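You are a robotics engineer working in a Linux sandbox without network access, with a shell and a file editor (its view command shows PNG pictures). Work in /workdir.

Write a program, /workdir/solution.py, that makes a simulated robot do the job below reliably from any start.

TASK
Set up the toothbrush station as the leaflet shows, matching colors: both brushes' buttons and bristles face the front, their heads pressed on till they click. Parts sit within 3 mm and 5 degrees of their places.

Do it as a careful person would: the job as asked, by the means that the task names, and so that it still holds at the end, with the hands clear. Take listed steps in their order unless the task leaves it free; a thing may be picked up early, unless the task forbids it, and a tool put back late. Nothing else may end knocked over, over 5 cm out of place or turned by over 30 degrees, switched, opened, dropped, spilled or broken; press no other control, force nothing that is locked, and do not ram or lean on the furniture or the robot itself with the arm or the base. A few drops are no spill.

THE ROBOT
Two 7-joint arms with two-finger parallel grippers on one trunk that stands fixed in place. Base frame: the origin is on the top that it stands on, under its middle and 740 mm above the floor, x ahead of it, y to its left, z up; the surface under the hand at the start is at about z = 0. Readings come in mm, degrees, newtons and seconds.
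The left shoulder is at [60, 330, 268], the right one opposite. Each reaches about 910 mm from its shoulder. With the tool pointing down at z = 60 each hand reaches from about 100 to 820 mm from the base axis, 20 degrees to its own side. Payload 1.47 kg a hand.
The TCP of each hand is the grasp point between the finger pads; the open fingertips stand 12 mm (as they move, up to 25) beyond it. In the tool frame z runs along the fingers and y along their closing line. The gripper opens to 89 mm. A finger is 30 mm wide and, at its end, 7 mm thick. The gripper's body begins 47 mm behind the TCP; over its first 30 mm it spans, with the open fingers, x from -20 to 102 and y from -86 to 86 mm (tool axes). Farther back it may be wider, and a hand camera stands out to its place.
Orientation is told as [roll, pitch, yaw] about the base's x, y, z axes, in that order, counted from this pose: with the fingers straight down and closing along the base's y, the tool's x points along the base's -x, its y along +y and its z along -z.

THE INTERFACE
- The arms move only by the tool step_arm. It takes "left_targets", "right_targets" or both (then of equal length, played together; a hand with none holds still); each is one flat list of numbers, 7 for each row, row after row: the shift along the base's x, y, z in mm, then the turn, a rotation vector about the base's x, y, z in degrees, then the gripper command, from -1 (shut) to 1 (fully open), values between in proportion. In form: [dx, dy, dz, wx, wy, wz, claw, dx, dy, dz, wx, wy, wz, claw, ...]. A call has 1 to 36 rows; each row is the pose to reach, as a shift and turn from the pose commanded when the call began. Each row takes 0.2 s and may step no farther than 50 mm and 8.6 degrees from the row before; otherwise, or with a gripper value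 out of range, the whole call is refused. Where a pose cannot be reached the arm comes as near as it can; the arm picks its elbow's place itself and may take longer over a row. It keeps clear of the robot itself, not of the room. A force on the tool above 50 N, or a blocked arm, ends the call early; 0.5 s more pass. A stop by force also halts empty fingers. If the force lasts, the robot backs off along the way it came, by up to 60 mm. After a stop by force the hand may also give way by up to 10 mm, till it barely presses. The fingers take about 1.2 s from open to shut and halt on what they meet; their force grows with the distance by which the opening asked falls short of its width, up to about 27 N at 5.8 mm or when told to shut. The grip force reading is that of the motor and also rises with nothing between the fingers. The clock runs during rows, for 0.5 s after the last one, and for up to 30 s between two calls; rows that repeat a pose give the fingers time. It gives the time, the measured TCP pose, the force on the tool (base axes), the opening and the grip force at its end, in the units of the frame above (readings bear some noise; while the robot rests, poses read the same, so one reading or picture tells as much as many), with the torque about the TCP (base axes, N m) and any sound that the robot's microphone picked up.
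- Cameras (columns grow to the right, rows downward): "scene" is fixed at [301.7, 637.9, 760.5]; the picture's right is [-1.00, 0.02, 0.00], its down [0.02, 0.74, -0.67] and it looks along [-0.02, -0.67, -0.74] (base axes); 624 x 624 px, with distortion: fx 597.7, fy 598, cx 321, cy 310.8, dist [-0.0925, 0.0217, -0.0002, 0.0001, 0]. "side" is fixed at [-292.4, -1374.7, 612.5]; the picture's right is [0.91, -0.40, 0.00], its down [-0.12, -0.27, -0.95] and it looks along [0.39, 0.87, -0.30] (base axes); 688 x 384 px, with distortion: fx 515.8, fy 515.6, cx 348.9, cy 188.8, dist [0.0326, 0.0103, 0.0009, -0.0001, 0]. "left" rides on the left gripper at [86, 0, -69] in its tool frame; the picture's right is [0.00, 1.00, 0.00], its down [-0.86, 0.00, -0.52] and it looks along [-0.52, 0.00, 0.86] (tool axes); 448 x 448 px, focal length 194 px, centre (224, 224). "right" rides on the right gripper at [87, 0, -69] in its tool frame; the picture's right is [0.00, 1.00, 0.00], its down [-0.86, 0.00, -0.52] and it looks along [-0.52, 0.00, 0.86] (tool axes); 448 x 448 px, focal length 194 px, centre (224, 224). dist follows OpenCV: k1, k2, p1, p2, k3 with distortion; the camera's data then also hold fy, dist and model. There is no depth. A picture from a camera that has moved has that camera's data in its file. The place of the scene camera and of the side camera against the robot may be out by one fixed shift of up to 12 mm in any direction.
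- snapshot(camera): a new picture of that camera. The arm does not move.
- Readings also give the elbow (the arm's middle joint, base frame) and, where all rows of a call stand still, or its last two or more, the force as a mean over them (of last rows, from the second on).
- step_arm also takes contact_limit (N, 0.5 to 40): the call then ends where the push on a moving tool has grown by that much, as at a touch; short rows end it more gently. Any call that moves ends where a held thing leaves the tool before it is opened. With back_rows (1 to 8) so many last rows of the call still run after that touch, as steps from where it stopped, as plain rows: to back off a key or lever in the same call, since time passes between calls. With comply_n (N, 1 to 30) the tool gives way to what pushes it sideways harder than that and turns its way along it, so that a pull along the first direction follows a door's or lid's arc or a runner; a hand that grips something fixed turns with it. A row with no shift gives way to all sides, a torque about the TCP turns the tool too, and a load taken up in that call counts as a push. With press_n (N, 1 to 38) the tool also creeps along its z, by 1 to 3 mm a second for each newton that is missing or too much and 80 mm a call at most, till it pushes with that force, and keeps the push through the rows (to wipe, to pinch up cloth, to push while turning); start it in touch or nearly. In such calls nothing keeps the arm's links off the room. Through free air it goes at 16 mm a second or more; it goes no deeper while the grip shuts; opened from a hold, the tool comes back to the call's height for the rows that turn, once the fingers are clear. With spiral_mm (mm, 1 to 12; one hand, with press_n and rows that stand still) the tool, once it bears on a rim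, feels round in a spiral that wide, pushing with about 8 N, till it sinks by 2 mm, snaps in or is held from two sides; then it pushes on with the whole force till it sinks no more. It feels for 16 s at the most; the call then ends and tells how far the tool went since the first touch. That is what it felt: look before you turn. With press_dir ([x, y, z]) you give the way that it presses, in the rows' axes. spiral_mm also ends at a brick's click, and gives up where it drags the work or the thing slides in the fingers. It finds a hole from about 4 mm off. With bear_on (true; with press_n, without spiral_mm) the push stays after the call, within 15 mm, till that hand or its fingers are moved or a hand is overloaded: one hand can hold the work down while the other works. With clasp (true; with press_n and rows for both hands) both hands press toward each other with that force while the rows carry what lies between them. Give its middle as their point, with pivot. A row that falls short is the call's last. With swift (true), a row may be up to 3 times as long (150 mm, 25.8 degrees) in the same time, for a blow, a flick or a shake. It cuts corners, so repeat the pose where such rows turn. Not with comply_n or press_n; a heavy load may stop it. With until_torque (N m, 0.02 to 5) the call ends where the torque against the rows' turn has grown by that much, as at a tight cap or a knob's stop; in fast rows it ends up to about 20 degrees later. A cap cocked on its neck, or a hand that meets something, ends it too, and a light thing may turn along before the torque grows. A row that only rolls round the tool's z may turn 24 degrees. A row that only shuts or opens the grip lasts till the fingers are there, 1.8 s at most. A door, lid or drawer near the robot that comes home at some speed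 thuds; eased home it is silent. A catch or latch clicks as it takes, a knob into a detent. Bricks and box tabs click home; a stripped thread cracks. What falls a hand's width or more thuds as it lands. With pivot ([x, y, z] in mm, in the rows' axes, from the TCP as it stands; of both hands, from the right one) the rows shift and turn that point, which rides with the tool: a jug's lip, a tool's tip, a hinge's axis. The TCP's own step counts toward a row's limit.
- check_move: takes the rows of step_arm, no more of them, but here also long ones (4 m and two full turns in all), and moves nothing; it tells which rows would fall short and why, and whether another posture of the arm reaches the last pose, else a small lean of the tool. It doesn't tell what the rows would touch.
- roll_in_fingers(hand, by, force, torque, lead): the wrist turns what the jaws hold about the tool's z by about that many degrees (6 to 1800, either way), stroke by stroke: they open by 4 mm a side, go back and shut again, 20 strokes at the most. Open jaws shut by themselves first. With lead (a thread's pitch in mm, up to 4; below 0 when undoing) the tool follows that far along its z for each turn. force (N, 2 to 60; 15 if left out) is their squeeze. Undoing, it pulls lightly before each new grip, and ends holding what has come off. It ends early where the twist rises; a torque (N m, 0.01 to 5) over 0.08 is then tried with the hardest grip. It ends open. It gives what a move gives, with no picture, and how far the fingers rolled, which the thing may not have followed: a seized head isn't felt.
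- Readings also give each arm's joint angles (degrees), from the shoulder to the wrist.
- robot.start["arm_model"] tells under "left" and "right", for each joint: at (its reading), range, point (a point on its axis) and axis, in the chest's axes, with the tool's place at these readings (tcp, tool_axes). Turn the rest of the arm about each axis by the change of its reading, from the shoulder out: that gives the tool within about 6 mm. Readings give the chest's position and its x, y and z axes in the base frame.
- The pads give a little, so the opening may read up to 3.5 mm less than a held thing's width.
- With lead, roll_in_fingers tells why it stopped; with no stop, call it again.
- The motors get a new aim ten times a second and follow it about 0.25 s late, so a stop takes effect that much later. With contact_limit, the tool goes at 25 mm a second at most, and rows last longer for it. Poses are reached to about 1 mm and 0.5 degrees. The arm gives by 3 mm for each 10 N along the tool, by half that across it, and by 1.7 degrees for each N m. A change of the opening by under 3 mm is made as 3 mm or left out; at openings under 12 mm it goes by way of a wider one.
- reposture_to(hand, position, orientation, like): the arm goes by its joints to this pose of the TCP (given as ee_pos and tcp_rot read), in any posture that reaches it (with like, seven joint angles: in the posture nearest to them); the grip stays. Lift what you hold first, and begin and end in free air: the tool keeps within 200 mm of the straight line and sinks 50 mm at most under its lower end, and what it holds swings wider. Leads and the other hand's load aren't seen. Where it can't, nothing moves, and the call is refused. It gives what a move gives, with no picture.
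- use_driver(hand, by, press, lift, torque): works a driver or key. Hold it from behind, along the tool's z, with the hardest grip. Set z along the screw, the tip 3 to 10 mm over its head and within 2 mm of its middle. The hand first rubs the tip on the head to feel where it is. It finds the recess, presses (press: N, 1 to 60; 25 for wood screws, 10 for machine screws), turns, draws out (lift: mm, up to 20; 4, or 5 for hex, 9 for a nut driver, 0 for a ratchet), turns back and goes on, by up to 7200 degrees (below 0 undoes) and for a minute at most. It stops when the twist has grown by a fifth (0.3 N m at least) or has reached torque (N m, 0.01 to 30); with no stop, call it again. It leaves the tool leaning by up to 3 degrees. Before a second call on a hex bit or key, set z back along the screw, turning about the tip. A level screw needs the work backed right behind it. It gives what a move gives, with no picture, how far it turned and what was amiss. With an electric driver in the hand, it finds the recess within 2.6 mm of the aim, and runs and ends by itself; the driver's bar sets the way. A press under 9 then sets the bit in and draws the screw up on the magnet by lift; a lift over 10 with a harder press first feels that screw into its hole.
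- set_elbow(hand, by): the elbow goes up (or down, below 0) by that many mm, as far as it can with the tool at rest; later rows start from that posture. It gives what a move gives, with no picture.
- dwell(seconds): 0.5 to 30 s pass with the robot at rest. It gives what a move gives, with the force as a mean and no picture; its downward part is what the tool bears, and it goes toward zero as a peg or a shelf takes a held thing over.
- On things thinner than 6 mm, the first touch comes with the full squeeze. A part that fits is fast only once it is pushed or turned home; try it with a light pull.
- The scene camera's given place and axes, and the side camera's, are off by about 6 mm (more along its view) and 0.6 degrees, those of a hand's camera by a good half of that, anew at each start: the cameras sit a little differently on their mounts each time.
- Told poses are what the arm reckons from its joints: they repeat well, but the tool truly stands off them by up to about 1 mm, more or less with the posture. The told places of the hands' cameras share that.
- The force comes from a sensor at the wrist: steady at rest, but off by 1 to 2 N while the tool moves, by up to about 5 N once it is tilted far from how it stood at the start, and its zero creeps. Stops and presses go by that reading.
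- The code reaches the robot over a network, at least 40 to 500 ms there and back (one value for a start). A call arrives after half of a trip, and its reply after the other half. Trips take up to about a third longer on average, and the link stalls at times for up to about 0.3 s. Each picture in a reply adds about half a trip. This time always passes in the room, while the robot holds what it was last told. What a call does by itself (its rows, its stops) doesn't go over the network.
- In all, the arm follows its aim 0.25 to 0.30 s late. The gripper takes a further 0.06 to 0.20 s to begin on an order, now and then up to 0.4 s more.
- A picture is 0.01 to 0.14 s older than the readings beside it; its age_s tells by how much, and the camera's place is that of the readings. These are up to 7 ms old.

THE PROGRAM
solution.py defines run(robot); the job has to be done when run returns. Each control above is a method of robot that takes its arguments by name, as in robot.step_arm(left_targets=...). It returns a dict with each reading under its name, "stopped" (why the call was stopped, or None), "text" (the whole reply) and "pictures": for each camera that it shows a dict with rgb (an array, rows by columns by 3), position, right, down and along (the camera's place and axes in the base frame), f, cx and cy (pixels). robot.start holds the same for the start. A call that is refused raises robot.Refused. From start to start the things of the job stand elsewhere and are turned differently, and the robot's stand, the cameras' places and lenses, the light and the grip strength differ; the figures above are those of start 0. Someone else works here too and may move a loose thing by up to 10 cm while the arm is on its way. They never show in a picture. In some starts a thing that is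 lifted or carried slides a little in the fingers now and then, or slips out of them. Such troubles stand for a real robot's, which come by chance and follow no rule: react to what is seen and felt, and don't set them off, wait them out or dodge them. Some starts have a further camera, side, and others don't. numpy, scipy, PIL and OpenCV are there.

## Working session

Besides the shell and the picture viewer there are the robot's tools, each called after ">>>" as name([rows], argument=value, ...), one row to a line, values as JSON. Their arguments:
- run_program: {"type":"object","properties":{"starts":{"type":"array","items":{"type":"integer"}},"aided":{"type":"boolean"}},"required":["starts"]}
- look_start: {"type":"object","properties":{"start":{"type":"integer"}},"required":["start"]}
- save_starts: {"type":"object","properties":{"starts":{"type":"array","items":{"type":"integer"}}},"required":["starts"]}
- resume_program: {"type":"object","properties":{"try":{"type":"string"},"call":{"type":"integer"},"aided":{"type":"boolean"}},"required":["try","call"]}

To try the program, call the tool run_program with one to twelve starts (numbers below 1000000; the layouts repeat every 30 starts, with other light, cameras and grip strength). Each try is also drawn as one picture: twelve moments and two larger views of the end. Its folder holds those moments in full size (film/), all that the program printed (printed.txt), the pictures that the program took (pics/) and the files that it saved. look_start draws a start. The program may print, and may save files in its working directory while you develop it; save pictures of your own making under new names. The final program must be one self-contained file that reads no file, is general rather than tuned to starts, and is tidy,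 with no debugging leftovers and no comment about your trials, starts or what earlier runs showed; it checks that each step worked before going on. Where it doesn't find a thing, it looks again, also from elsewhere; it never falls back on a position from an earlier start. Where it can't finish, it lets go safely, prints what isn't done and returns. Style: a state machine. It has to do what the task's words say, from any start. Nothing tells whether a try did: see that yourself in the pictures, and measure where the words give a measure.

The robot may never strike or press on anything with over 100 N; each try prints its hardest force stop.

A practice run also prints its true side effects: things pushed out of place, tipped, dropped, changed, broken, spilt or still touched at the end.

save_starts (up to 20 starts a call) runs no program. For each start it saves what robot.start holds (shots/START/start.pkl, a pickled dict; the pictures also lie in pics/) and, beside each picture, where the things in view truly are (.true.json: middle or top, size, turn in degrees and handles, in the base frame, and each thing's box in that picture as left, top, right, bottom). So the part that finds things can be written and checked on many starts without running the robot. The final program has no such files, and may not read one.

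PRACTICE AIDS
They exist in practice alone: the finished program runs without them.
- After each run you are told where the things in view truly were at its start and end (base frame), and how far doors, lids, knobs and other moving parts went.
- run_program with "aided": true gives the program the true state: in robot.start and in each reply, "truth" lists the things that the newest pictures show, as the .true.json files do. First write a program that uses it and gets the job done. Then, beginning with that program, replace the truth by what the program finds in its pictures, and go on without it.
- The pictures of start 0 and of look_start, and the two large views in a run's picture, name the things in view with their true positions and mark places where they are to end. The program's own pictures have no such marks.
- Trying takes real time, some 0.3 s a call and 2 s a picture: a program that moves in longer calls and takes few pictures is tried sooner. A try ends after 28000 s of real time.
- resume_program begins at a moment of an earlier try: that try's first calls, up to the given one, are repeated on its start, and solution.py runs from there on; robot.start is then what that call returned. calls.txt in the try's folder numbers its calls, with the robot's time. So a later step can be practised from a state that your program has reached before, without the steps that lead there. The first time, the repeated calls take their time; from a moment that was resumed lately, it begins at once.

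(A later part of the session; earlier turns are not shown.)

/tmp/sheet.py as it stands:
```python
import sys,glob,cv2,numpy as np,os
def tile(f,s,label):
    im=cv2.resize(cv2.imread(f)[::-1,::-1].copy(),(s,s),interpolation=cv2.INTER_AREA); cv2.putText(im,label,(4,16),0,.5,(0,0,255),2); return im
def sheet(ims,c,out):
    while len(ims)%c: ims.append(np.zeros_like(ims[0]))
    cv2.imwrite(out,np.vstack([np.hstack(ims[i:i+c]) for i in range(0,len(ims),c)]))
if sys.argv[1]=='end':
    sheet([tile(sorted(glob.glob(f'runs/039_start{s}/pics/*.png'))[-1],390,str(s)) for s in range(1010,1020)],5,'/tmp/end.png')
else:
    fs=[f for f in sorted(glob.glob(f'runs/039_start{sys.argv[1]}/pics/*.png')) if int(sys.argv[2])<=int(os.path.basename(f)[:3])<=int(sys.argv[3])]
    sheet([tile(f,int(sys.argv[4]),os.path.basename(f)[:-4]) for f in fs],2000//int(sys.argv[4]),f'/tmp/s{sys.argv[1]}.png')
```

>>> run_program(starts=[1020,1021,1022,1023,1024,1025,1026,1027,1028,1029], aided=false)

```text
start 1020: the program ran to its end; ended at 387 s after 208 calls; force stops 0; side effects: none; picture: runs/041_start1020/film.png
truly, at the start (base frame, mm): blue toothbrush handle middle [378.0, 240.0, 91.0], turned -70.0 degrees; pink toothbrush handle middle [378.0, 160.0, 91.0], turned -115.0 degrees; green brush head middle [306.0, -230.0, 48.0], turned -90.0 degrees; yellow brush head middle [226.0, -230.0, 48.0], turned -90.0 degrees; brush head cover middle [414.0, -267.0, 64.0], turned 28.0 degrees; upturned gargle cup middle [231.0, 343.0, 48.0], turned 135.0 degrees; sand timer middle [444.0, 287.0, 48.0], turned 100.0 degrees; drip drawer middle [138.0, 132.0, 17.0], turned 140.0 degrees; blue brush head middle [226.0, -299.0, 49.0], turned -110.0 degrees; pink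 brush head middle [306.0, -301.0, 49.0], turned -65.0 degrees; toothbrush station leaflet middle [590.0, -49.0, 133.0], turned -90.0 degrees; toothbrush station base middle [348.0, -30.0, 34.0], turned -90.0 degrees; toothbrush board middle [308.0, -30.0, 11.0], turned -90.0 degrees; blue guest towel middle [299.0, -552.0, 22.0], its own corners [[375.0, -650.0, 3.0], [279.0, -586.0, 3.0], [167.0, -589.0, 34.0], [352.0, -405.0, 13.0]], 30% lying open; bamboo towel tray middle [578.0, -530.0, 14.0], turned -90.0 degrees
truly, at the end (base frame, mm): blue toothbrush handle middle [330.0, 1.0, 117.0], turned -90.0 degrees; pink toothbrush handle middle [330.0, -60.0, 117.0], turned -90.0 degrees; green brush head middle [346.0, -109.0, 82.0], turned -89.0 degrees; yellow brush head middle [346.0, -133.0, 82.0], turned -90.0 degrees; brush head cover middle [348.0, -122.0, 90.0], turned 43.0 degrees; upturned gargle cup middle [349.0, 62.0, 75.0], turned 120.0 degrees; sand timer middle [380.0, -30.0, 75.0], turned 25.0 degrees; drip drawer middle [322.0, -29.0, 22.0], turned -90.0 degrees; blue brush head middle [328.0, 1.0, 220.0], turned -90.0 degrees; pink brush head middle [328.0, -60.0, 220.0], turned -89.0 degrees; lavender guest soap middle [367.0, 430.0, 19.0], turned -86.0 degrees; blue guest towel middle [299.0, -552.0, 22.0], its own corners [[375.0, -650.0, 3.0], [279.0, -586.0, 3.0], [167.0, -589.0, 35.0], [352.0, -404.0, 12.0]], 30% lying open; bamboo drain grid middle [400.0, 528.0, 19.0], turned -2.0 degrees; lavender guest soap middle [433.0, 430.0, 19.0], turned -93.0 degrees; china soap dish middle [525.0, 480.0, 18.0], turned -90.0 degrees; soap board middle [513.0, 480.0, 4.0], turned -90.0 degrees
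The toothbrush station is set up.

start 1021: the program ran to its end; ended at 419 s after 205 calls; force stops 0; side effects: none; picture: runs/041_start1021/film.png
truly, at the start (base frame, mm): blue toothbrush handle middle [428.0, 240.0, 91.0], turned -70.0 degrees; pink toothbrush handle middle [428.0, 160.0, 91.0], turned -115.0 degrees; green brush head middle [356.0, -230.0, 48.0], turned -90.0 degrees; yellow brush head middle [276.0, -230.0, 48.0], turned -90.0 degrees; brush head cover middle [410.0, -352.0, 65.0], turned -148.0 degrees; upturned gargle cup middle [267.0, 310.0, 48.0], turned -34.0 degrees; sand timer middle [337.0, 133.0, 49.0], turned 174.0 degrees; drip drawer middle [195.0, 191.0, 18.0], turned -31.0 degrees; blue brush head middle [276.0, -299.0, 49.0], turned -110.0 degrees; pink brush head middle [356.0, -301.0, 49.0], turned -65.0 degrees; toothbrush station leaflet middle [640.0, -68.0, 133.0], turned -89.0 degrees; toothbrush station base middle [398.0, -30.0, 34.0], turned -90.0 degrees; toothbrush board middle [358.0, -30.0, 11.0], turned -90.0 degrees; blue guest towel middle [349.0, -552.0, 22.0], its own corners [[425.0, -649.0, 3.0], [329.0, -586.0, 3.0], [217.0, -589.0, 34.0], [402.0, -405.0, 13.0]], 30% lying open; bamboo towel tray middle [628.0, -530.0, 14.0], turned -90.0 degrees
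truly, at the end (base frame, mm): blue toothbrush handle middle [380.0, 1.0, 117.0], turned -90.0 degrees; pink toothbrush handle middle [380.0, -60.0, 117.0], turned -90.0 degrees; green brush head middle [396.0, -110.0, 82.0], turned -90.0 degrees; yellow brush head middle [395.0, -134.0, 82.0], turned -90.0 degrees; brush head cover middle [398.0, -121.0, 90.0], turned -119.0 degrees; upturned gargle cup middle [398.0, 62.0, 75.0], turned -34.0 degrees; sand timer middle [429.0, -30.0, 75.0], turned 173.0 degrees; drip drawer middle [371.0, -30.0, 22.0], turned -90.0 degrees; blue brush head middle [378.0, 1.0, 220.0], turned -90.0 degrees; pink brush head middle [378.0, -60.0, 220.0], turned -90.0 degrees; blue guest towel middle [349.0, -552.0, 22.0], its own corners [[425.0, -649.0, 3.0], [329.0, -586.0, 3.0], [217.0, -589.0, 35.0], [402.0, -404.0, 12.0]], 30% lying open; lavender guest soap middle [417.0, 430.0, 19.0], turned -86.0 degrees; bamboo drain grid middle [450.0, 528.0, 19.0], turned -2.0 degrees; lavender guest soap middle [483.0, 430.0, 19.0], turned -93.0 degrees; china soap dish middle [575.0, 480.0, 18.0], turned -90.0 degrees; soap board middle [563.0, 480.0, 4.0], turned -90.0 degrees
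The toothbrush station is set up.

start 1022: the program ran to its end; ended at 514 s after 299 calls; force stops 0; side effects: none; picture: runs/041_start1022/film.png
truly, at the start (base frame, mm): blue toothbrush handle middle [428.0, 240.0, 91.0], turned -70.0 degrees; pink toothbrush handle middle [428.0, 160.0, 91.0], turned -115.0 degrees; green brush head middle [356.0, -230.0, 48.0], turned -90.0 degrees; yellow brush head middle [276.0, -230.0, 48.0], turned -90.0 degrees; brush head cover middle [399.0, -256.0, 64.0], turned -80.0 degrees; upturned gargle cup middle [202.0, 256.0, 48.0], turned 160.0 degrees; sand timer middle [479.0, 208.0, 48.0], turned 91.0 degrees; drip drawer middle [252.0, 135.0, 18.0], turned -90.0 degrees; blue brush head middle [276.0, -299.0, 48.0], turned -110.0 degrees; pink brush head middle [356.0, -301.0, 48.0], turned -65.0 degrees; toothbrush station base middle [398.0, -30.0, 34.0], turned -90.0 degrees; toothbrush board middle [358.0, -30.0, 11.0], turned -90.0 degrees; toothbrush station leaflet middle [640.0, -68.0, 133.0], turned -88.0 degrees; lavender guest soap middle [417.0, 430.0, 19.0], turned -86.0 degrees; lavender guest soap middle [483.0, 430.0, 19.0], turned -93.0 degrees; china soap dish middle [575.0, 480.0, 18.0], turned -90.0 degrees
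truly, at the end (base frame, mm): blue toothbrush handle middle [380.0, 1.0, 117.0], turned -88.0 degrees; pink toothbrush handle middle [379.0, -60.0, 117.0], turned -90.0 degrees; green brush head middle [395.0, -109.0, 82.0], turned -90.0 degrees; yellow brush head middle [394.0, -134.0, 82.0], turned -91.0 degrees; brush head cover middle [397.0, -121.0, 90.0], turned -64.0 degrees; upturned gargle cup middle [398.0, 62.0, 75.0], turned 175.0 degrees; sand timer middle [429.0, -29.0, 75.0], turned 91.0 degrees; drip drawer middle [371.0, -31.0, 22.0], turned -90.0 degrees; blue brush head middle [377.0, 1.0, 220.0], turned -90.0 degrees; pink brush head middle [377.0, -59.0, 220.0], turned -89.0 degrees; blue guest towel middle [349.0, -552.0, 22.0], its own corners [[425.0, -649.0, 3.0], [329.0, -586.0, 3.0], [217.0, -589.0, 34.0], [402.0, -404.0, 12.0]], 30% lying open; lavender guest soap middle [417.0, 430.0, 19.0], turned -86.0 degrees; bamboo drain grid middle [450.0, 528.0, 19.0], turned -2.0 degrees; lavender guest soap middle [483.0, 430.0, 19.0], turned -93.0 degrees; china soap dish middle [575.0, 480.0, 18.0], turned -90.0 degrees; soap board middle [563.0, 480.0, 4.0], turned -90.0 degrees
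The toothbrush station is set up.

start 1023: the program ran to its end; ended at 367 s after 207 calls; force stops 0; side effects: none; picture: runs/041_start1023/film.png
truly, at the start (base frame, mm): blue toothbrush handle middle [428.0, 290.0, 91.0], turned -70.0 degrees; pink toothbrush handle middle [428.0, 210.0, 91.0], turned -115.0 degrees; green brush head middle [356.0, -180.0, 48.0], turned -90.0 degrees; yellow brush head middle [276.0, -180.0, 48.0], turned -90.0 degrees; brush head cover middle [452.0, -190.0, 64.0], turned 45.0 degrees; upturned gargle cup middle [212.0, 331.0, 48.0], turned 147.0 degrees; sand timer middle [432.0, 345.0, 48.0], turned 69.0 degrees; drip drawer middle [220.0, 189.0, 18.0], turned -61.0 degrees; blue brush head middle [276.0, -249.0, 49.0], turned -110.0 degrees; pink brush head middle [356.0, -251.0, 49.0], turned -65.0 degrees; toothbrush station base middle [398.0, 20.0, 34.0], turned -90.0 degrees; toothbrush board middle [358.0, 20.0, 11.0], turned -90.0 degrees; toothbrush station leaflet middle [650.0, -51.0, 133.0], turned -91.0 degrees; lavender guest soap middle [483.0, 480.0, 19.0], turned -93.0 degrees; lavender guest soap middle [417.0, 480.0, 19.0], turned -86.0 degrees
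truly, at the end (base frame, mm): blue toothbrush handle middle [380.0, 50.0, 117.0], turned -90.0 degrees; pink toothbrush handle middle [380.0, -10.0, 117.0], turned -90.0 degrees; green brush head middle [396.0, -60.0, 82.0], turned -90.0 degrees; yellow brush head middle [396.0, -84.0, 82.0], turned -90.0 degrees; brush head cover middle [398.0, -72.0, 90.0], turned 45.0 degrees; upturned gargle cup middle [399.0, 112.0, 75.0], turned 147.0 degrees; sand timer middle [429.0, 20.0, 75.0], turned 26.0 degrees; drip drawer middle [372.0, 20.0, 22.0], turned -90.0 degrees; blue brush head middle [378.0, 50.0, 220.0], turned -90.0 degrees; pink brush head middle [378.0, -10.0, 220.0], turned -90.0 degrees; blue guest towel middle [348.0, -502.0, 22.0], its own corners [[424.0, -600.0, 3.0], [329.0, -537.0, 3.0], [216.0, -539.0, 35.0], [402.0, -354.0, 12.0]], 30% lying open; lavender guest soap middle [417.0, 480.0, 19.0], turned -86.0 degrees; lavender guest soap middle [483.0, 480.0, 19.0], turned -93.0 degrees; bamboo drain grid middle [450.0, 578.0, 19.0], turned -2.0 degrees; china soap dish middle [575.0, 530.0, 18.0], turned -90.0 degrees; soap board middle [563.0, 530.0, 4.0], turned -90.0 degrees
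The toothbrush station is set up.

start 1024: the program ran to its end; ended at 388 s after 200 calls; force stops 0; side effects: none; picture: runs/041_start1024/film.png
truly, at the start (base frame, mm): blue toothbrush handle middle [428.0, 290.0, 91.0], turned -70.0 degrees; pink toothbrush handle middle [428.0, 210.0, 91.0], turned -115.0 degrees; green brush head middle [356.0, -180.0, 48.0], turned -90.0 degrees; yellow brush head middle [276.0, -180.0, 48.0], turned -90.0 degrees; brush head cover middle [407.0, -296.0, 64.0], turned -109.0 degrees; upturned gargle cup middle [272.0, 334.0, 48.0], turned 139.0 degrees; sand timer middle [478.0, -18.0, 49.0], turned -55.0 degrees; drip drawer middle [231.0, 190.0, 18.0], turned 137.0 degrees; blue brush head middle [276.0, -249.0, 48.0], turned -110.0 degrees; pink brush head middle [356.0, -251.0, 48.0], turned -65.0 degrees; toothbrush station base middle [398.0, 20.0, 34.0], turned -90.0 degrees; toothbrush station leaflet middle [635.0, 24.0, 133.0], turned -89.0 degrees; toothbrush board middle [358.0, 20.0, 11.0], turned -90.0 degrees; bamboo towel tray middle [628.0, -480.0, 14.0], turned -90.0 degrees; blue guest towel middle [348.0, -502.0, 22.0], its own corners [[424.0, -600.0, 3.0], [329.0, -537.0, 3.0], [216.0, -539.0, 34.0], [402.0, -355.0, 13.0]], 30% lying open
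truly, at the end (base frame, mm): blue toothbrush handle middle [380.0, 50.0, 117.0], turned -90.0 degrees; pink toothbrush handle middle [380.0, -9.0, 117.0], turned -90.0 degrees; green brush head middle [396.0, -60.0, 82.0], turned -90.0 degrees; yellow brush head middle [396.0, -84.0, 82.0], turned -91.0 degrees; brush head cover middle [399.0, -72.0, 90.0], turned -94.0 degrees; upturned gargle cup middle [399.0, 112.0, 75.0], turned 139.0 degrees; sand timer middle [429.0, 20.0, 75.0], turned -56.0 degrees; drip drawer middle [372.0, 20.0, 22.0], turned -90.0 degrees; blue brush head middle [378.0, 50.0, 220.0], turned -90.0 degrees; pink brush head middle [377.0, -9.0, 220.0], turned -90.0 degrees; blue guest towel middle [348.0, -502.0, 22.0], its own corners [[424.0, -600.0, 3.0], [329.0, -537.0, 3.0], [216.0, -539.0, 34.0], [402.0, -354.0, 12.0]], 30% lying open; lavender guest soap middle [417.0, 480.0, 19.0], turned -86.0 degrees; lavender guest soap middle [483.0, 480.0, 19.0], turned -93.0 degrees; bamboo drain grid middle [450.0, 578.0, 19.0], turned -2.0 degrees; china soap dish middle [575.0, 530.0, 18.0], turned -90.0 degrees; soap board middle [563.0, 530.0, 4.0], turned -90.0 degrees
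The toothbrush station is set up.

start 1025: the program ran to its end; ended at 399 s after 193 calls; force stops 0; side effects: none; picture: runs/041_start1025/film.png
truly, at the start (base frame, mm): blue toothbrush handle middle [428.0, 190.0, 91.0], turned -70.0 degrees; pink toothbrush handle middle [428.0, 110.0, 91.0], turned -115.0 degrees; green brush head middle [356.0, -280.0, 48.0], turned -90.0 degrees; yellow brush head middle [276.0, -280.0, 48.0], turned -90.0 degrees; brush head cover middle [415.0, -263.0, 64.0], turned -117.0 degrees; upturned gargle cup middle [277.0, 248.0, 48.0], turned -126.0 degrees; sand timer middle [355.0, 118.0, 48.0], turned 99.0 degrees; drip drawer middle [168.0, 108.0, 15.0], turned 121.0 degrees; blue brush head middle [276.0, -349.0, 49.0], turned -110.0 degrees; pink brush head middle [356.0, -351.0, 49.0], turned -65.0 degrees; toothbrush station base middle [398.0, -80.0, 34.0], turned -90.0 degrees; toothbrush station leaflet middle [640.0, -103.0, 133.0], turned -92.0 degrees; toothbrush board middle [358.0, -80.0, 11.0], turned -90.0 degrees; blue guest towel middle [349.0, -602.0, 22.0], its own corners [[425.0, -699.0, 3.0], [329.0, -636.0, 3.0], [217.0, -639.0, 34.0], [402.0, -455.0, 13.0]], 30% lying open; bamboo towel tray middle [628.0, -580.0, 14.0], turned -90.0 degrees; lavender guest soap middle [483.0, 380.0, 19.0], turned -93.0 degrees
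truly, at the end (base frame, mm): blue toothbrush handle middle [380.0, -49.0, 117.0], turned -90.0 degrees; pink toothbrush handle middle [380.0, -110.0, 117.0], turned -90.0 degrees; green brush head middle [396.0, -160.0, 82.0], turned -91.0 degrees; yellow brush head middle [396.0, -183.0, 82.0], turned -90.0 degrees; brush head cover middle [397.0, -171.0, 90.0], turned -101.0 degrees; upturned gargle cup middle [398.0, 12.0, 75.0], turned -126.0 degrees; sand timer middle [428.0, -80.0, 75.0], turned 69.0 degrees; drip drawer middle [371.0, -81.0, 22.0], turned -90.0 degrees; blue brush head middle [378.0, -49.0, 220.0], turned -89.0 degrees; pink brush head middle [378.0, -110.0, 220.0], turned -90.0 degrees; bamboo drain grid middle [450.0, 478.0, 19.0], turned -2.0 degrees; blue guest towel middle [349.0, -602.0, 22.0], its own corners [[425.0, -699.0, 3.0], [329.0, -636.0, 3.0], [217.0, -639.0, 35.0], [402.0, -454.0, 12.0]], 30% lying open; lavender guest soap middle [417.0, 380.0, 19.0], turned -86.0 degrees; lavender guest soap middle [483.0, 380.0, 19.0], turned -93.0 degrees; china soap dish middle [575.0, 430.0, 18.0], turned -90.0 degrees; soap board middle [563.0, 430.0, 4.0], turned -90.0 degrees
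The toothbrush station is set up.

start 1026: the program ran to its end; ended at 491 s after 298 calls; force stops 0; side effects: none; picture: runs/041_start1026/film.png
truly, at the start (base frame, mm): blue toothbrush handle middle [428.0, 240.0, 91.0], turned -70.0 degrees; pink toothbrush handle middle [428.0, 160.0, 91.0], turned -115.0 degrees; green brush head middle [356.0, -230.0, 48.0], turned -90.0 degrees; yellow brush head middle [276.0, -230.0, 48.0], turned -90.0 degrees; brush head cover middle [401.0, -264.0, 64.0], turned -34.0 degrees; upturned gargle cup middle [184.0, 227.0, 46.0], turned -179.0 degrees; sand timer middle [467.0, 213.0, 48.0], turned -66.0 degrees; drip drawer middle [199.0, 88.0, 18.0], turned 83.0 degrees; blue brush head middle [276.0, -299.0, 48.0], turned -110.0 degrees; pink brush head middle [356.0, -301.0, 48.0], turned -65.0 degrees; toothbrush station leaflet middle [640.0, -50.0, 133.0], turned -90.0 degrees; toothbrush station base middle [398.0, -30.0, 34.0], turned -90.0 degrees; toothbrush board middle [358.0, -30.0, 11.0], turned -90.0 degrees; lavender guest soap middle [483.0, 430.0, 19.0], turned -93.0 degrees; lavender guest soap middle [417.0, 430.0, 19.0], turned -86.0 degrees; blue guest towel middle [349.0, -552.0, 22.0], its own corners [[425.0, -649.0, 3.0], [329.0, -586.0, 3.0], [217.0, -589.0, 34.0], [402.0, -405.0, 13.0]], 30% lying open
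truly, at the end (base frame, mm): blue toothbrush handle middle [380.0, 0.0, 117.0], turned -91.0 degrees; pink toothbrush handle middle [380.0, -59.0, 117.0], turned -89.0 degrees; green brush head middle [396.0, -109.0, 82.0], turned -91.0 degrees; yellow brush head middle [395.0, -134.0, 82.0], turned -89.0 degrees; brush head cover middle [398.0, -121.0, 90.0], turned -16.0 degrees; upturned gargle cup middle [399.0, 63.0, 75.0], turned -150.0 degrees; sand timer middle [429.0, -30.0, 75.0], turned -62.0 degrees; drip drawer middle [371.0, -30.0, 22.0], turned -90.0 degrees; blue brush head middle [378.0, 1.0, 220.0], turned -90.0 degrees; pink brush head middle [378.0, -59.0, 220.0], turned -90.0 degrees; blue guest towel middle [349.0, -552.0, 22.0], its own corners [[425.0, -649.0, 3.0], [329.0, -586.0, 3.0], [217.0, -589.0, 35.0], [402.0, -404.0, 12.0]], 30% lying open; lavender guest soap middle [417.0, 430.0, 19.0], turned -86.0 degrees; bamboo drain grid middle [450.0, 528.0, 19.0], turned -2.0 degrees; lavender guest soap middle [483.0, 430.0, 19.0], turned -93.0 degrees; china soap dish middle [575.0, 480.0, 18.0], turned -90.0 degrees; soap board middle [563.0, 480.0, 4.0], turned -90.0 degrees
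The toothbrush station is set up.

start 1027: the program ran to its end; ended at 376 s after 208 calls; force stops 0; side effects: none; picture: runs/041_start1027/film.png
truly, at the start (base frame, mm): blue toothbrush handle middle [378.0, 290.0, 91.0], turned -70.0 degrees; pink toothbrush handle middle [378.0, 210.0, 91.0], turned -115.0 degrees; green brush head middle [306.0, -180.0, 48.0], turned -90.0 degrees; yellow brush head middle [226.0, -180.0, 48.0], turned -90.0 degrees; brush head cover middle [401.0, -257.0, 65.0], turned -130.0 degrees; upturned gargle cup middle [267.0, 408.0, 48.0], turned 121.0 degrees; sand timer middle [405.0, 294.0, 48.0], turned -133.0 degrees; drip drawer middle [165.0, 133.0, 18.0], turned 125.0 degrees; blue brush head middle [226.0, -249.0, 49.0], turned -110.0 degrees; pink brush head middle [306.0, -251.0, 49.0], turned -65.0 degrees; toothbrush station base middle [348.0, 20.0, 34.0], turned -90.0 degrees; toothbrush station leaflet middle [603.0, -10.0, 133.0], turned -90.0 degrees; toothbrush board middle [308.0, 20.0, 11.0], turned -90.0 degrees; blue guest towel middle [299.0, -502.0, 22.0], its own corners [[375.0, -600.0, 3.0], [279.0, -536.0, 3.0], [167.0, -539.0, 34.0], [352.0, -355.0, 13.0]], 30% lying open; lavender guest soap middle [433.0, 480.0, 19.0], turned -93.0 degrees; lavender guest soap middle [367.0, 480.0, 19.0], turned -86.0 degrees
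truly, at the end (base frame, mm): blue toothbrush handle middle [330.0, 51.0, 117.0], turned -91.0 degrees; pink toothbrush handle middle [330.0, -9.0, 117.0], turned -90.0 degrees; green brush head middle [346.0, -59.0, 82.0], turned -91.0 degrees; yellow brush head middle [346.0, -83.0, 82.0], turned -90.0 degrees; brush head cover middle [348.0, -71.0, 90.0], turned -130.0 degrees; upturned gargle cup middle [349.0, 113.0, 75.0], turned 90.0 degrees; sand timer middle [379.0, 20.0, 75.0], turned -148.0 degrees; drip drawer middle [321.0, 21.0, 22.0], turned -90.0 degrees; blue brush head middle [328.0, 51.0, 220.0], turned -90.0 degrees; pink brush head middle [328.0, -9.0, 220.0], turned -90.0 degrees; blue guest towel middle [299.0, -502.0, 22.0], its own corners [[375.0, -600.0, 3.0], [279.0, -536.0, 3.0], [167.0, -539.0, 34.0], [352.0, -354.0, 12.0]], 30% lying open; lavender guest soap middle [367.0, 480.0, 19.0], turned -86.0 degrees; lavender guest soap middle [433.0, 480.0, 19.0], turned -93.0 degrees; bamboo drain grid middle [400.0, 578.0, 19.0], turned -2.0 degrees; china soap dish middle [525.0, 530.0, 18.0], turned -90.0 degrees; soap board middle [513.0, 530.0, 4.0], turned -90.0 degrees
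The toothbrush station is set up.

start 1028: the program ran to its end; ended at 366 s after 192 calls; force stops 0; side effects: none; picture: runs/041_start1028/film.png
truly, at the start (base frame, mm): blue toothbrush handle middle [428.0, 190.0, 91.0], turned -70.0 degrees; pink toothbrush handle middle [428.0, 110.0, 91.0], turned -115.0 degrees; green brush head middle [356.0, -280.0, 48.0], turned -90.0 degrees; yellow brush head middle [276.0, -280.0, 48.0], turned -90.0 degrees; brush head cover middle [477.0, -197.0, 64.0], turned -178.0 degrees; upturned gargle cup middle [249.0, 214.0, 48.0], turned -66.0 degrees; sand timer middle [464.0, 141.0, 48.0], turned -94.0 degrees; drip drawer middle [158.0, 109.0, 14.0], turned 102.0 degrees; blue brush head middle [276.0, -349.0, 48.0], turned -110.0 degrees; pink brush head middle [356.0, -351.0, 48.0], turned -65.0 degrees; toothbrush station base middle [398.0, -80.0, 34.0], turned -90.0 degrees; toothbrush board middle [358.0, -80.0, 11.0], turned -90.0 degrees; toothbrush station leaflet middle [635.0, -162.0, 133.0], turned -91.0 degrees; lavender guest soap middle [417.0, 380.0, 19.0], turned -86.0 degrees; lavender guest soap middle [483.0, 380.0, 19.0], turned -93.0 degrees
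truly, at the end (base frame, mm): blue toothbrush handle middle [380.0, -49.0, 117.0], turned -90.0 degrees; pink toothbrush handle middle [380.0, -109.0, 117.0], turned -90.0 degrees; green brush head middle [396.0, -159.0, 82.0], turned -90.0 degrees; yellow brush head middle [396.0, -184.0, 82.0], turned -90.0 degrees; brush head cover middle [398.0, -171.0, 90.0], turned -178.0 degrees; upturned gargle cup middle [399.0, 13.0, 75.0], turned -66.0 degrees; sand timer middle [429.0, -80.0, 75.0], turned -49.0 degrees; drip drawer middle [372.0, -80.0, 22.0], turned -90.0 degrees; blue brush head middle [378.0, -49.0, 220.0], turned -90.0 degrees; pink brush head middle [378.0, -109.0, 220.0], turned -89.0 degrees; bamboo drain grid middle [450.0, 478.0, 19.0], turned -2.0 degrees; blue guest towel middle [349.0, -602.0, 22.0], its own corners [[425.0, -699.0, 3.0], [329.0, -636.0, 3.0], [217.0, -639.0, 35.0], [402.0, -454.0, 13.0]], 30% lying open; lavender guest soap middle [417.0, 380.0, 19.0], turned -86.0 degrees; lavender guest soap middle [483.0, 380.0, 19.0], turned -93.0 degrees; china soap dish middle [575.0, 430.0, 18.0], turned -90.0 degrees; soap board middle [563.0, 430.0, 4.0], turned -90.0 degrees
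The toothbrush station is set up.

start 1029: the program ran to its end; ended at 344 s after 191 calls; force stops 0; side effects: none; picture: runs/041_start1029/film.png
truly, at the start (base frame, mm): blue toothbrush handle middle [428.0, 340.0, 91.0], turned -70.0 degrees; pink toothbrush handle middle [428.0, 260.0, 91.0], turned -115.0 degrees; green brush head middle [356.0, -130.0, 48.0], turned -90.0 degrees; yellow brush head middle [276.0, -130.0, 48.0], turned -90.0 degrees; brush head cover middle [435.0, -128.0, 64.0], turned 100.0 degrees; upturned gargle cup middle [215.0, 349.0, 48.0], turned -37.0 degrees; sand timer middle [359.0, 241.0, 48.0], turned -108.0 degrees; drip drawer middle [252.0, 235.0, 18.0], turned -90.0 degrees; blue brush head middle [276.0, -199.0, 48.0], turned -110.0 degrees; pink brush head middle [356.0, -201.0, 48.0], turned -65.0 degrees; toothbrush station leaflet middle [641.0, 63.0, 133.0], turned -92.0 degrees; toothbrush station base middle [398.0, 70.0, 34.0], turned -90.0 degrees; toothbrush board middle [358.0, 70.0, 11.0], turned -90.0 degrees; lavender guest soap middle [417.0, 530.0, 19.0], turned -86.0 degrees; lavender guest soap middle [483.0, 530.0, 19.0], turned -93.0 degrees; bamboo towel tray middle [628.0, -430.0, 14.0], turned -90.0 degrees
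truly, at the end (base frame, mm): blue toothbrush handle middle [380.0, 101.0, 117.0], turned -91.0 degrees; pink toothbrush handle middle [379.0, 41.0, 117.0], turned -91.0 degrees; green brush head middle [396.0, -9.0, 82.0], turned -90.0 degrees; yellow brush head middle [396.0, -34.0, 82.0], turned -91.0 degrees; brush head cover middle [398.0, -21.0, 90.0], turned 100.0 degrees; upturned gargle cup middle [398.0, 162.0, 75.0], turned -37.0 degrees; sand timer middle [429.0, 70.0, 75.0], turned -168.0 degrees; drip drawer middle [371.0, 70.0, 22.0], turned -90.0 degrees; blue brush head middle [378.0, 101.0, 220.0], turned -90.0 degrees; pink brush head middle [377.0, 41.0, 220.0], turned -90.0 degrees; blue guest towel middle [349.0, -452.0, 22.0], its own corners [[425.0, -549.0, 3.0], [329.0, -486.0, 3.0], [217.0, -489.0, 35.0], [402.0, -304.0, 12.0]], 30% lying open; lavender guest soap middle [417.0, 530.0, 19.0], turned -86.0 degrees; lavender guest soap middle [483.0, 530.0, 19.0], turned -93.0 degrees; bamboo drain grid middle [450.0, 628.0, 19.0], turned -2.0 degrees
The toothbrush station is set up.
```

```bash
cd /workdir; sed -i "s#runs/039_start{sys.argv\[1\]}#runs/0*_start{sys.argv[1]}#" /tmp/sheet.py
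for s in $(seq 1020 1039); do d=$(ls -d runs/04*_start$s); echo -n "$s ($(ls $d/pics/*.png | wc -l)): "; n=$(ls $d/pics/*.png | wc -l); if [ $n -gt 57 ]; then ls $d/pics/*.png | xargs -n1 basename | sed 's/_right.png/R/;s/_left.png/L/;s/^0*//' | grep -v scene | grep -v side | tail -n +11 | tr '\n' ' '; fi; echo; done
python /tmp/sheet.py 1022 43 400 200; python /tmp/sheet.py 1026 43 400 200; md5sum solution.py runs/041_start1029/solution.py runs/039_start1010/solution.py
```

```text
1020 (57): 
1021 (58): 56L 58L 64L 69L 75R 77R 85R 93R 98L 100L 105L 108L 113L 118R 120R 125R 129R 133R 135R 139R 144R 147R 149R 154R 159R 164L 166L 170L 175L 178L 180L 185L 189L 193L 195L 199L 204L 208R 210R 215R 221R 225R 227R 231R 238R 242R 
1022 (75): 45L 47L 60R 65R 69R 74L 77L 82L 86L 92R 94R 104R 109L 111L 116L 120L 125R 127R 132R 136R 141R 143R 147R 152R 155R 157R 162R 167R 170R 172R 177R 180R 206L 210L 214L 219R 237R 241R 245R 247R 251R 256R 260L 262L 267L 271L 274L 276L 281L 285L 288L 290L 295L 299L 303R 305R 310R 316R 319R 321R 325R 333R 337R 
1023 (59): 45R 47R 52R 57R 63L 65L 76L 82R 87R 91R 96L 98L 103L 108L 113R 115R 120R 125R 128R 130R 135R 139R 143R 145R 149R 154R 159L 161L 165L 170L 173L 175L 180L 184L 188L 190L 194L 199L 203R 205R 210R 218R 221R 223R 227R 235R 239R 
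1024 (57): 
1025 (56): 
1026 (80): 43L 46L 58R 63R 68R 74L 76L 83L 88L 93R 96R 106R 111L 113L 118L 122L 127R 129R 134R 138R 143R 145R 149R 154R 157R 159R 164R 169R 172R 176R 181R 185R 188R 191R 200R 205R 209R 212R 214R 219R 223R 231L 233L 238L 242L 245L 247L 257L 261L 265L 271L 274L 276L 280L 285L 288L 290L 294L 299L 303R 305R 310R 317R 320R 322R 327R 333R 337R 
1027 (61): 45R 47R 53R 58R 64L 66L 77L 83L 85L 90L 95L 98L 100L 105L 109L 113L 118R 120R 125R 130R 133R 135R 140R 144R 148R 150R 154R 159R 163L 166L 170L 175L 178L 180L 185L 189L 192L 194L 199L 203L 208R 210R 214R 221R 224R 226R 231R 237R 241R 
1028 (56): 
1029 (56): 
1030 (57): 
1031 (56): 
1032 (56): 
1033 (56): 
1034 (67): 48R 50R 55R 60R 65R 67R 78R 82R 84R 89R 93R 98R 101R 103R 108R 113R 116R 118R 123R 128R 131R 134R 138R 143R 148L 150L 155L 159L 162L 165L 175L 179L 183L 188L 190L 194L 199L 202L 204L 214L 218L 223L 226L 228L 233L 237L 241R 244R 248R 255R 258R 260R 264R 272R 276R 
1035 (62): 45R 47R 52R 57R 61R 63R 74R 79L 82L 87L 90L 95L 100R 102R 107R 112R 115R 117R 122R 127R 130R 133R 137R 142R 147L 149L 154L 158L 161L 163L 168L 173L 176L 178L 183L 187L 192R 194R 198R 205R 208R 210R 215R 221R 225R 229R 232R 234R 240R 244R 
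1036 (56): 
1037 (56): 
1038 (70): 43L 46L 52L 57L 63R 65R 76R 81L 83L 88L 92L 97L 102R 104R 109R 113R 117R 119R 124R 128R 132R 136R 140R 145R 148R 150R 155R 160R 165L 167L 172L 176L 180L 182L 188L 192L 195L 197L 202L 206L 210L 212L 221L 226L 230L 233L 235L 240L 244L 249R 251R 255R 262R 265R 267R 271R 278R 282R 
1039 (62): 45R 47R 52R 57R 63L 65L 76L 81L 83L 88L 92L 97L 102R 104R 109R 113R 117R 119R 124R 128R 132R 134R 138R 143R 148L 150L 154L 158L 163L 166L 168L 173L 177L 180L 182L 187L 191L 195L 197L 201L 206L 210R 212R 217R 223R 227R 229R 233R 240R 244R 
acb96e4749912003e7f275d5b6ef7873  solution.py
acb96e4749912003e7f275d5b6ef7873  runs/041_start1029/solution.py
acb96e4749912003e7f275d5b6ef7873  runs/039_start1010/solution.py
```

View /tmp/s1022.png

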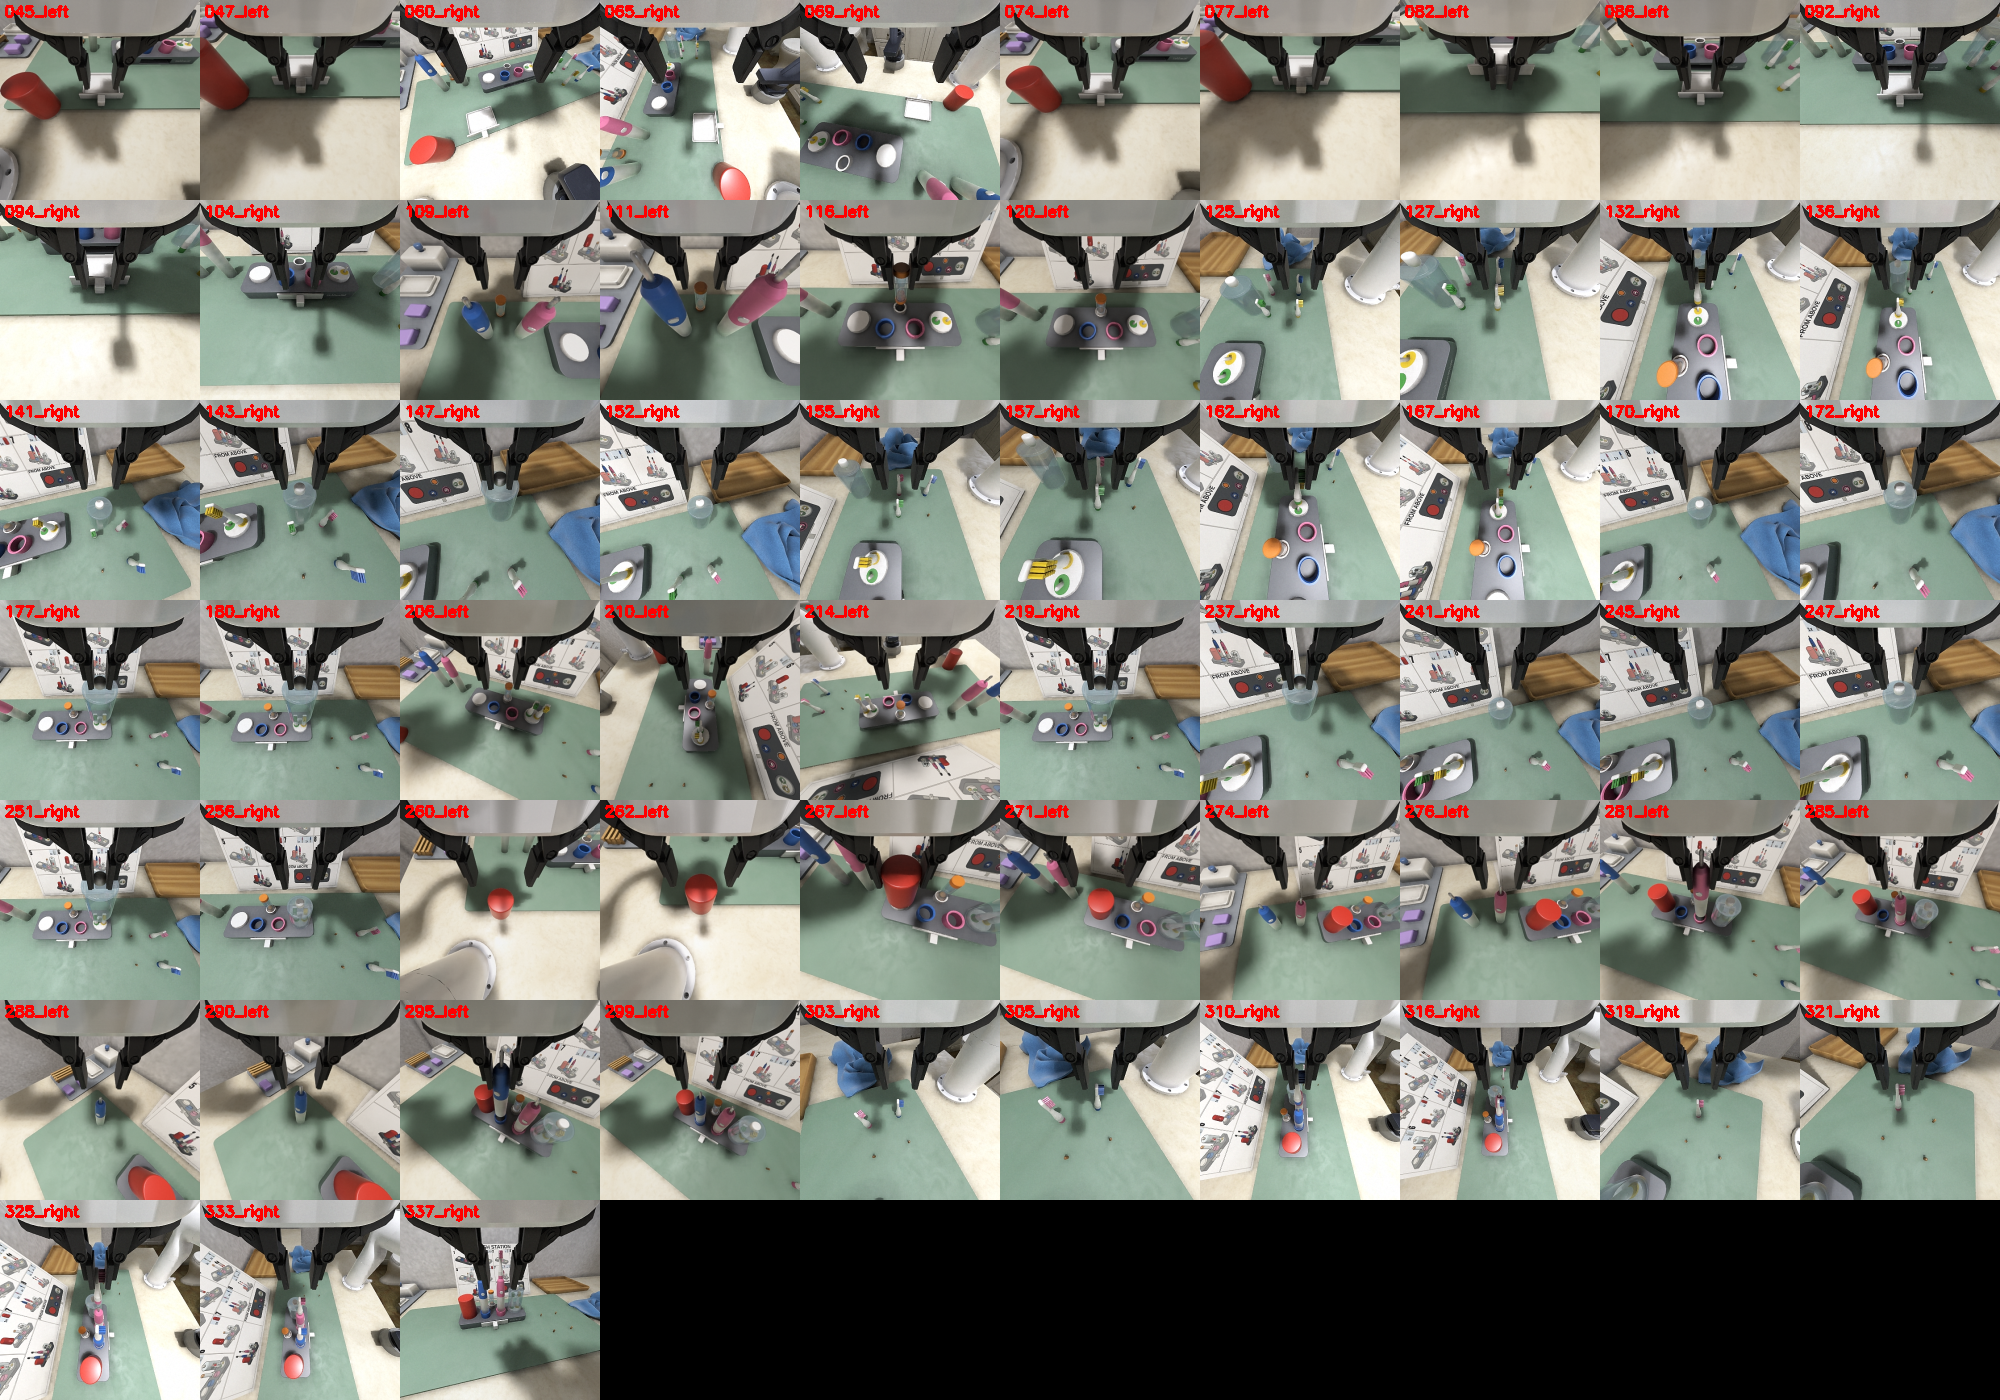

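View /tmp/s1026.png

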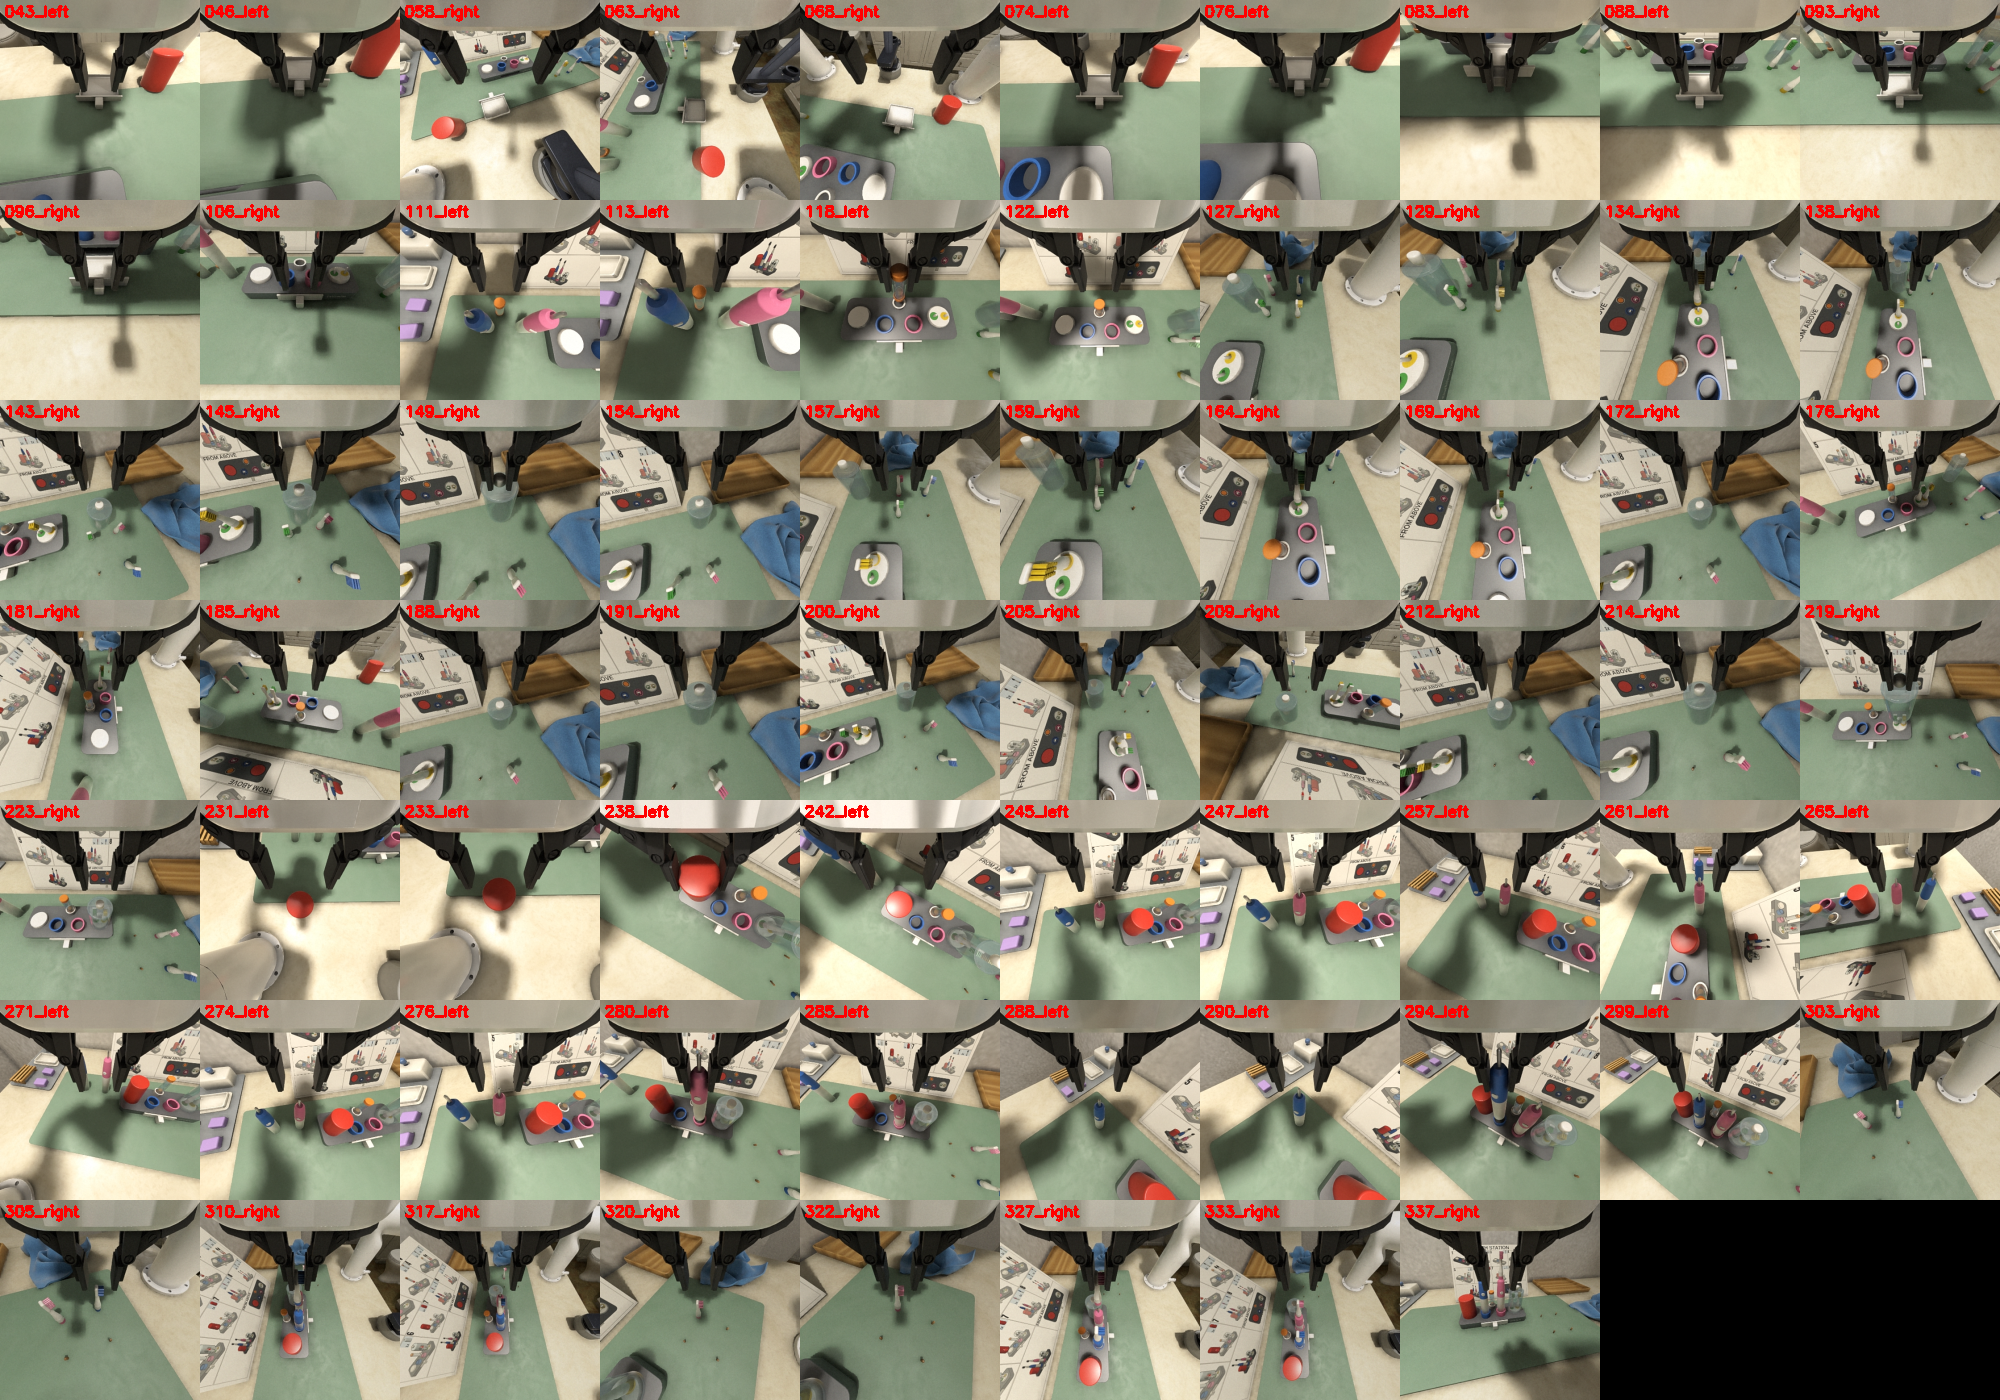

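```bash
cd /workdir; python /tmp/sheet.py 1034 160 240 200; python /tmp/sheet.py 1038 112 246 200; python /tmp/sheet.py 1035 200 250 200; python - <<'E'
import cv2,numpy as np
ims=[cv2.imread(f'/tmp/s{s}.png') for s in (1034,1038,1035)]
cv2.imwrite('/tmp/d.png',np.vstack([np.pad(i,((0,12),(0,0),(0,0)),constant_values=255) for i in ims]))
E
grep -n "#" solution.py | grep -iv "^[0-9]*:\s*# -----" | head -60; grep -nic "start [0-9]\|trial\|debug\|todo" solution.py
```

```text
196:# A part's own frame has its origin at its foot, x to its back, y to its left and z up.
203:# Where the fingers may take a part: a point midway between them, the width there, how far the tips go past the
204:# point, the yaws of the hand that are allowed (None: any), a cost, and whether the pads square it by flat faces.
207:# Where a part belongs: on what, its place there, the way in, that way's length past the mouth, from how
208:# far out the part starts along it, and how high above its resting place it goes in.
390:# Each material's log brightness, log red/green and log blue/green, counted from the board's.
391:# The first ten are told apart by their tint; the rest count as white.
515:# The visible edge samples of a thing in a view: the points, how a shift of each moves it across its edge
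516:# (camera axes), its miss in pixels, its length, its clearness, the step in brightness and the outward side.
569:# How far a pose may be off, as shifts along and turns about the axes of the frame that it is kept in.
573:# A view may be off by a shift in mm; bright patches and whole things may look larger by some pixels.
816:# How far a held part may be off in the tool frame: as it was gripped, and after sliding between the pads.
819:# How far the base, and a part that stands in its seat, may be from where they were seen last.
822:# How well a button or bristles have to show to count as seen.
825:# How far a part is from its seat: short of it along the way in, beside that way, leaning and spun.
1303:# No hold at all: the fingers are shut and push the part.
1306:# Where a part is to go: its pose there, the way in and the distances of a Seat, a cost and the spins allowed.
1716:# Where a hand stands to look the board over, from the base and toward its own side: x, y, z, yaw, pitch.
1718:# Where it stands to look round one place.
1720:# Where it stands to see each side of a standing part.
1722:# Where a part that meets its seat's rim is tried next, in mm along and across the line of sight.
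0
```

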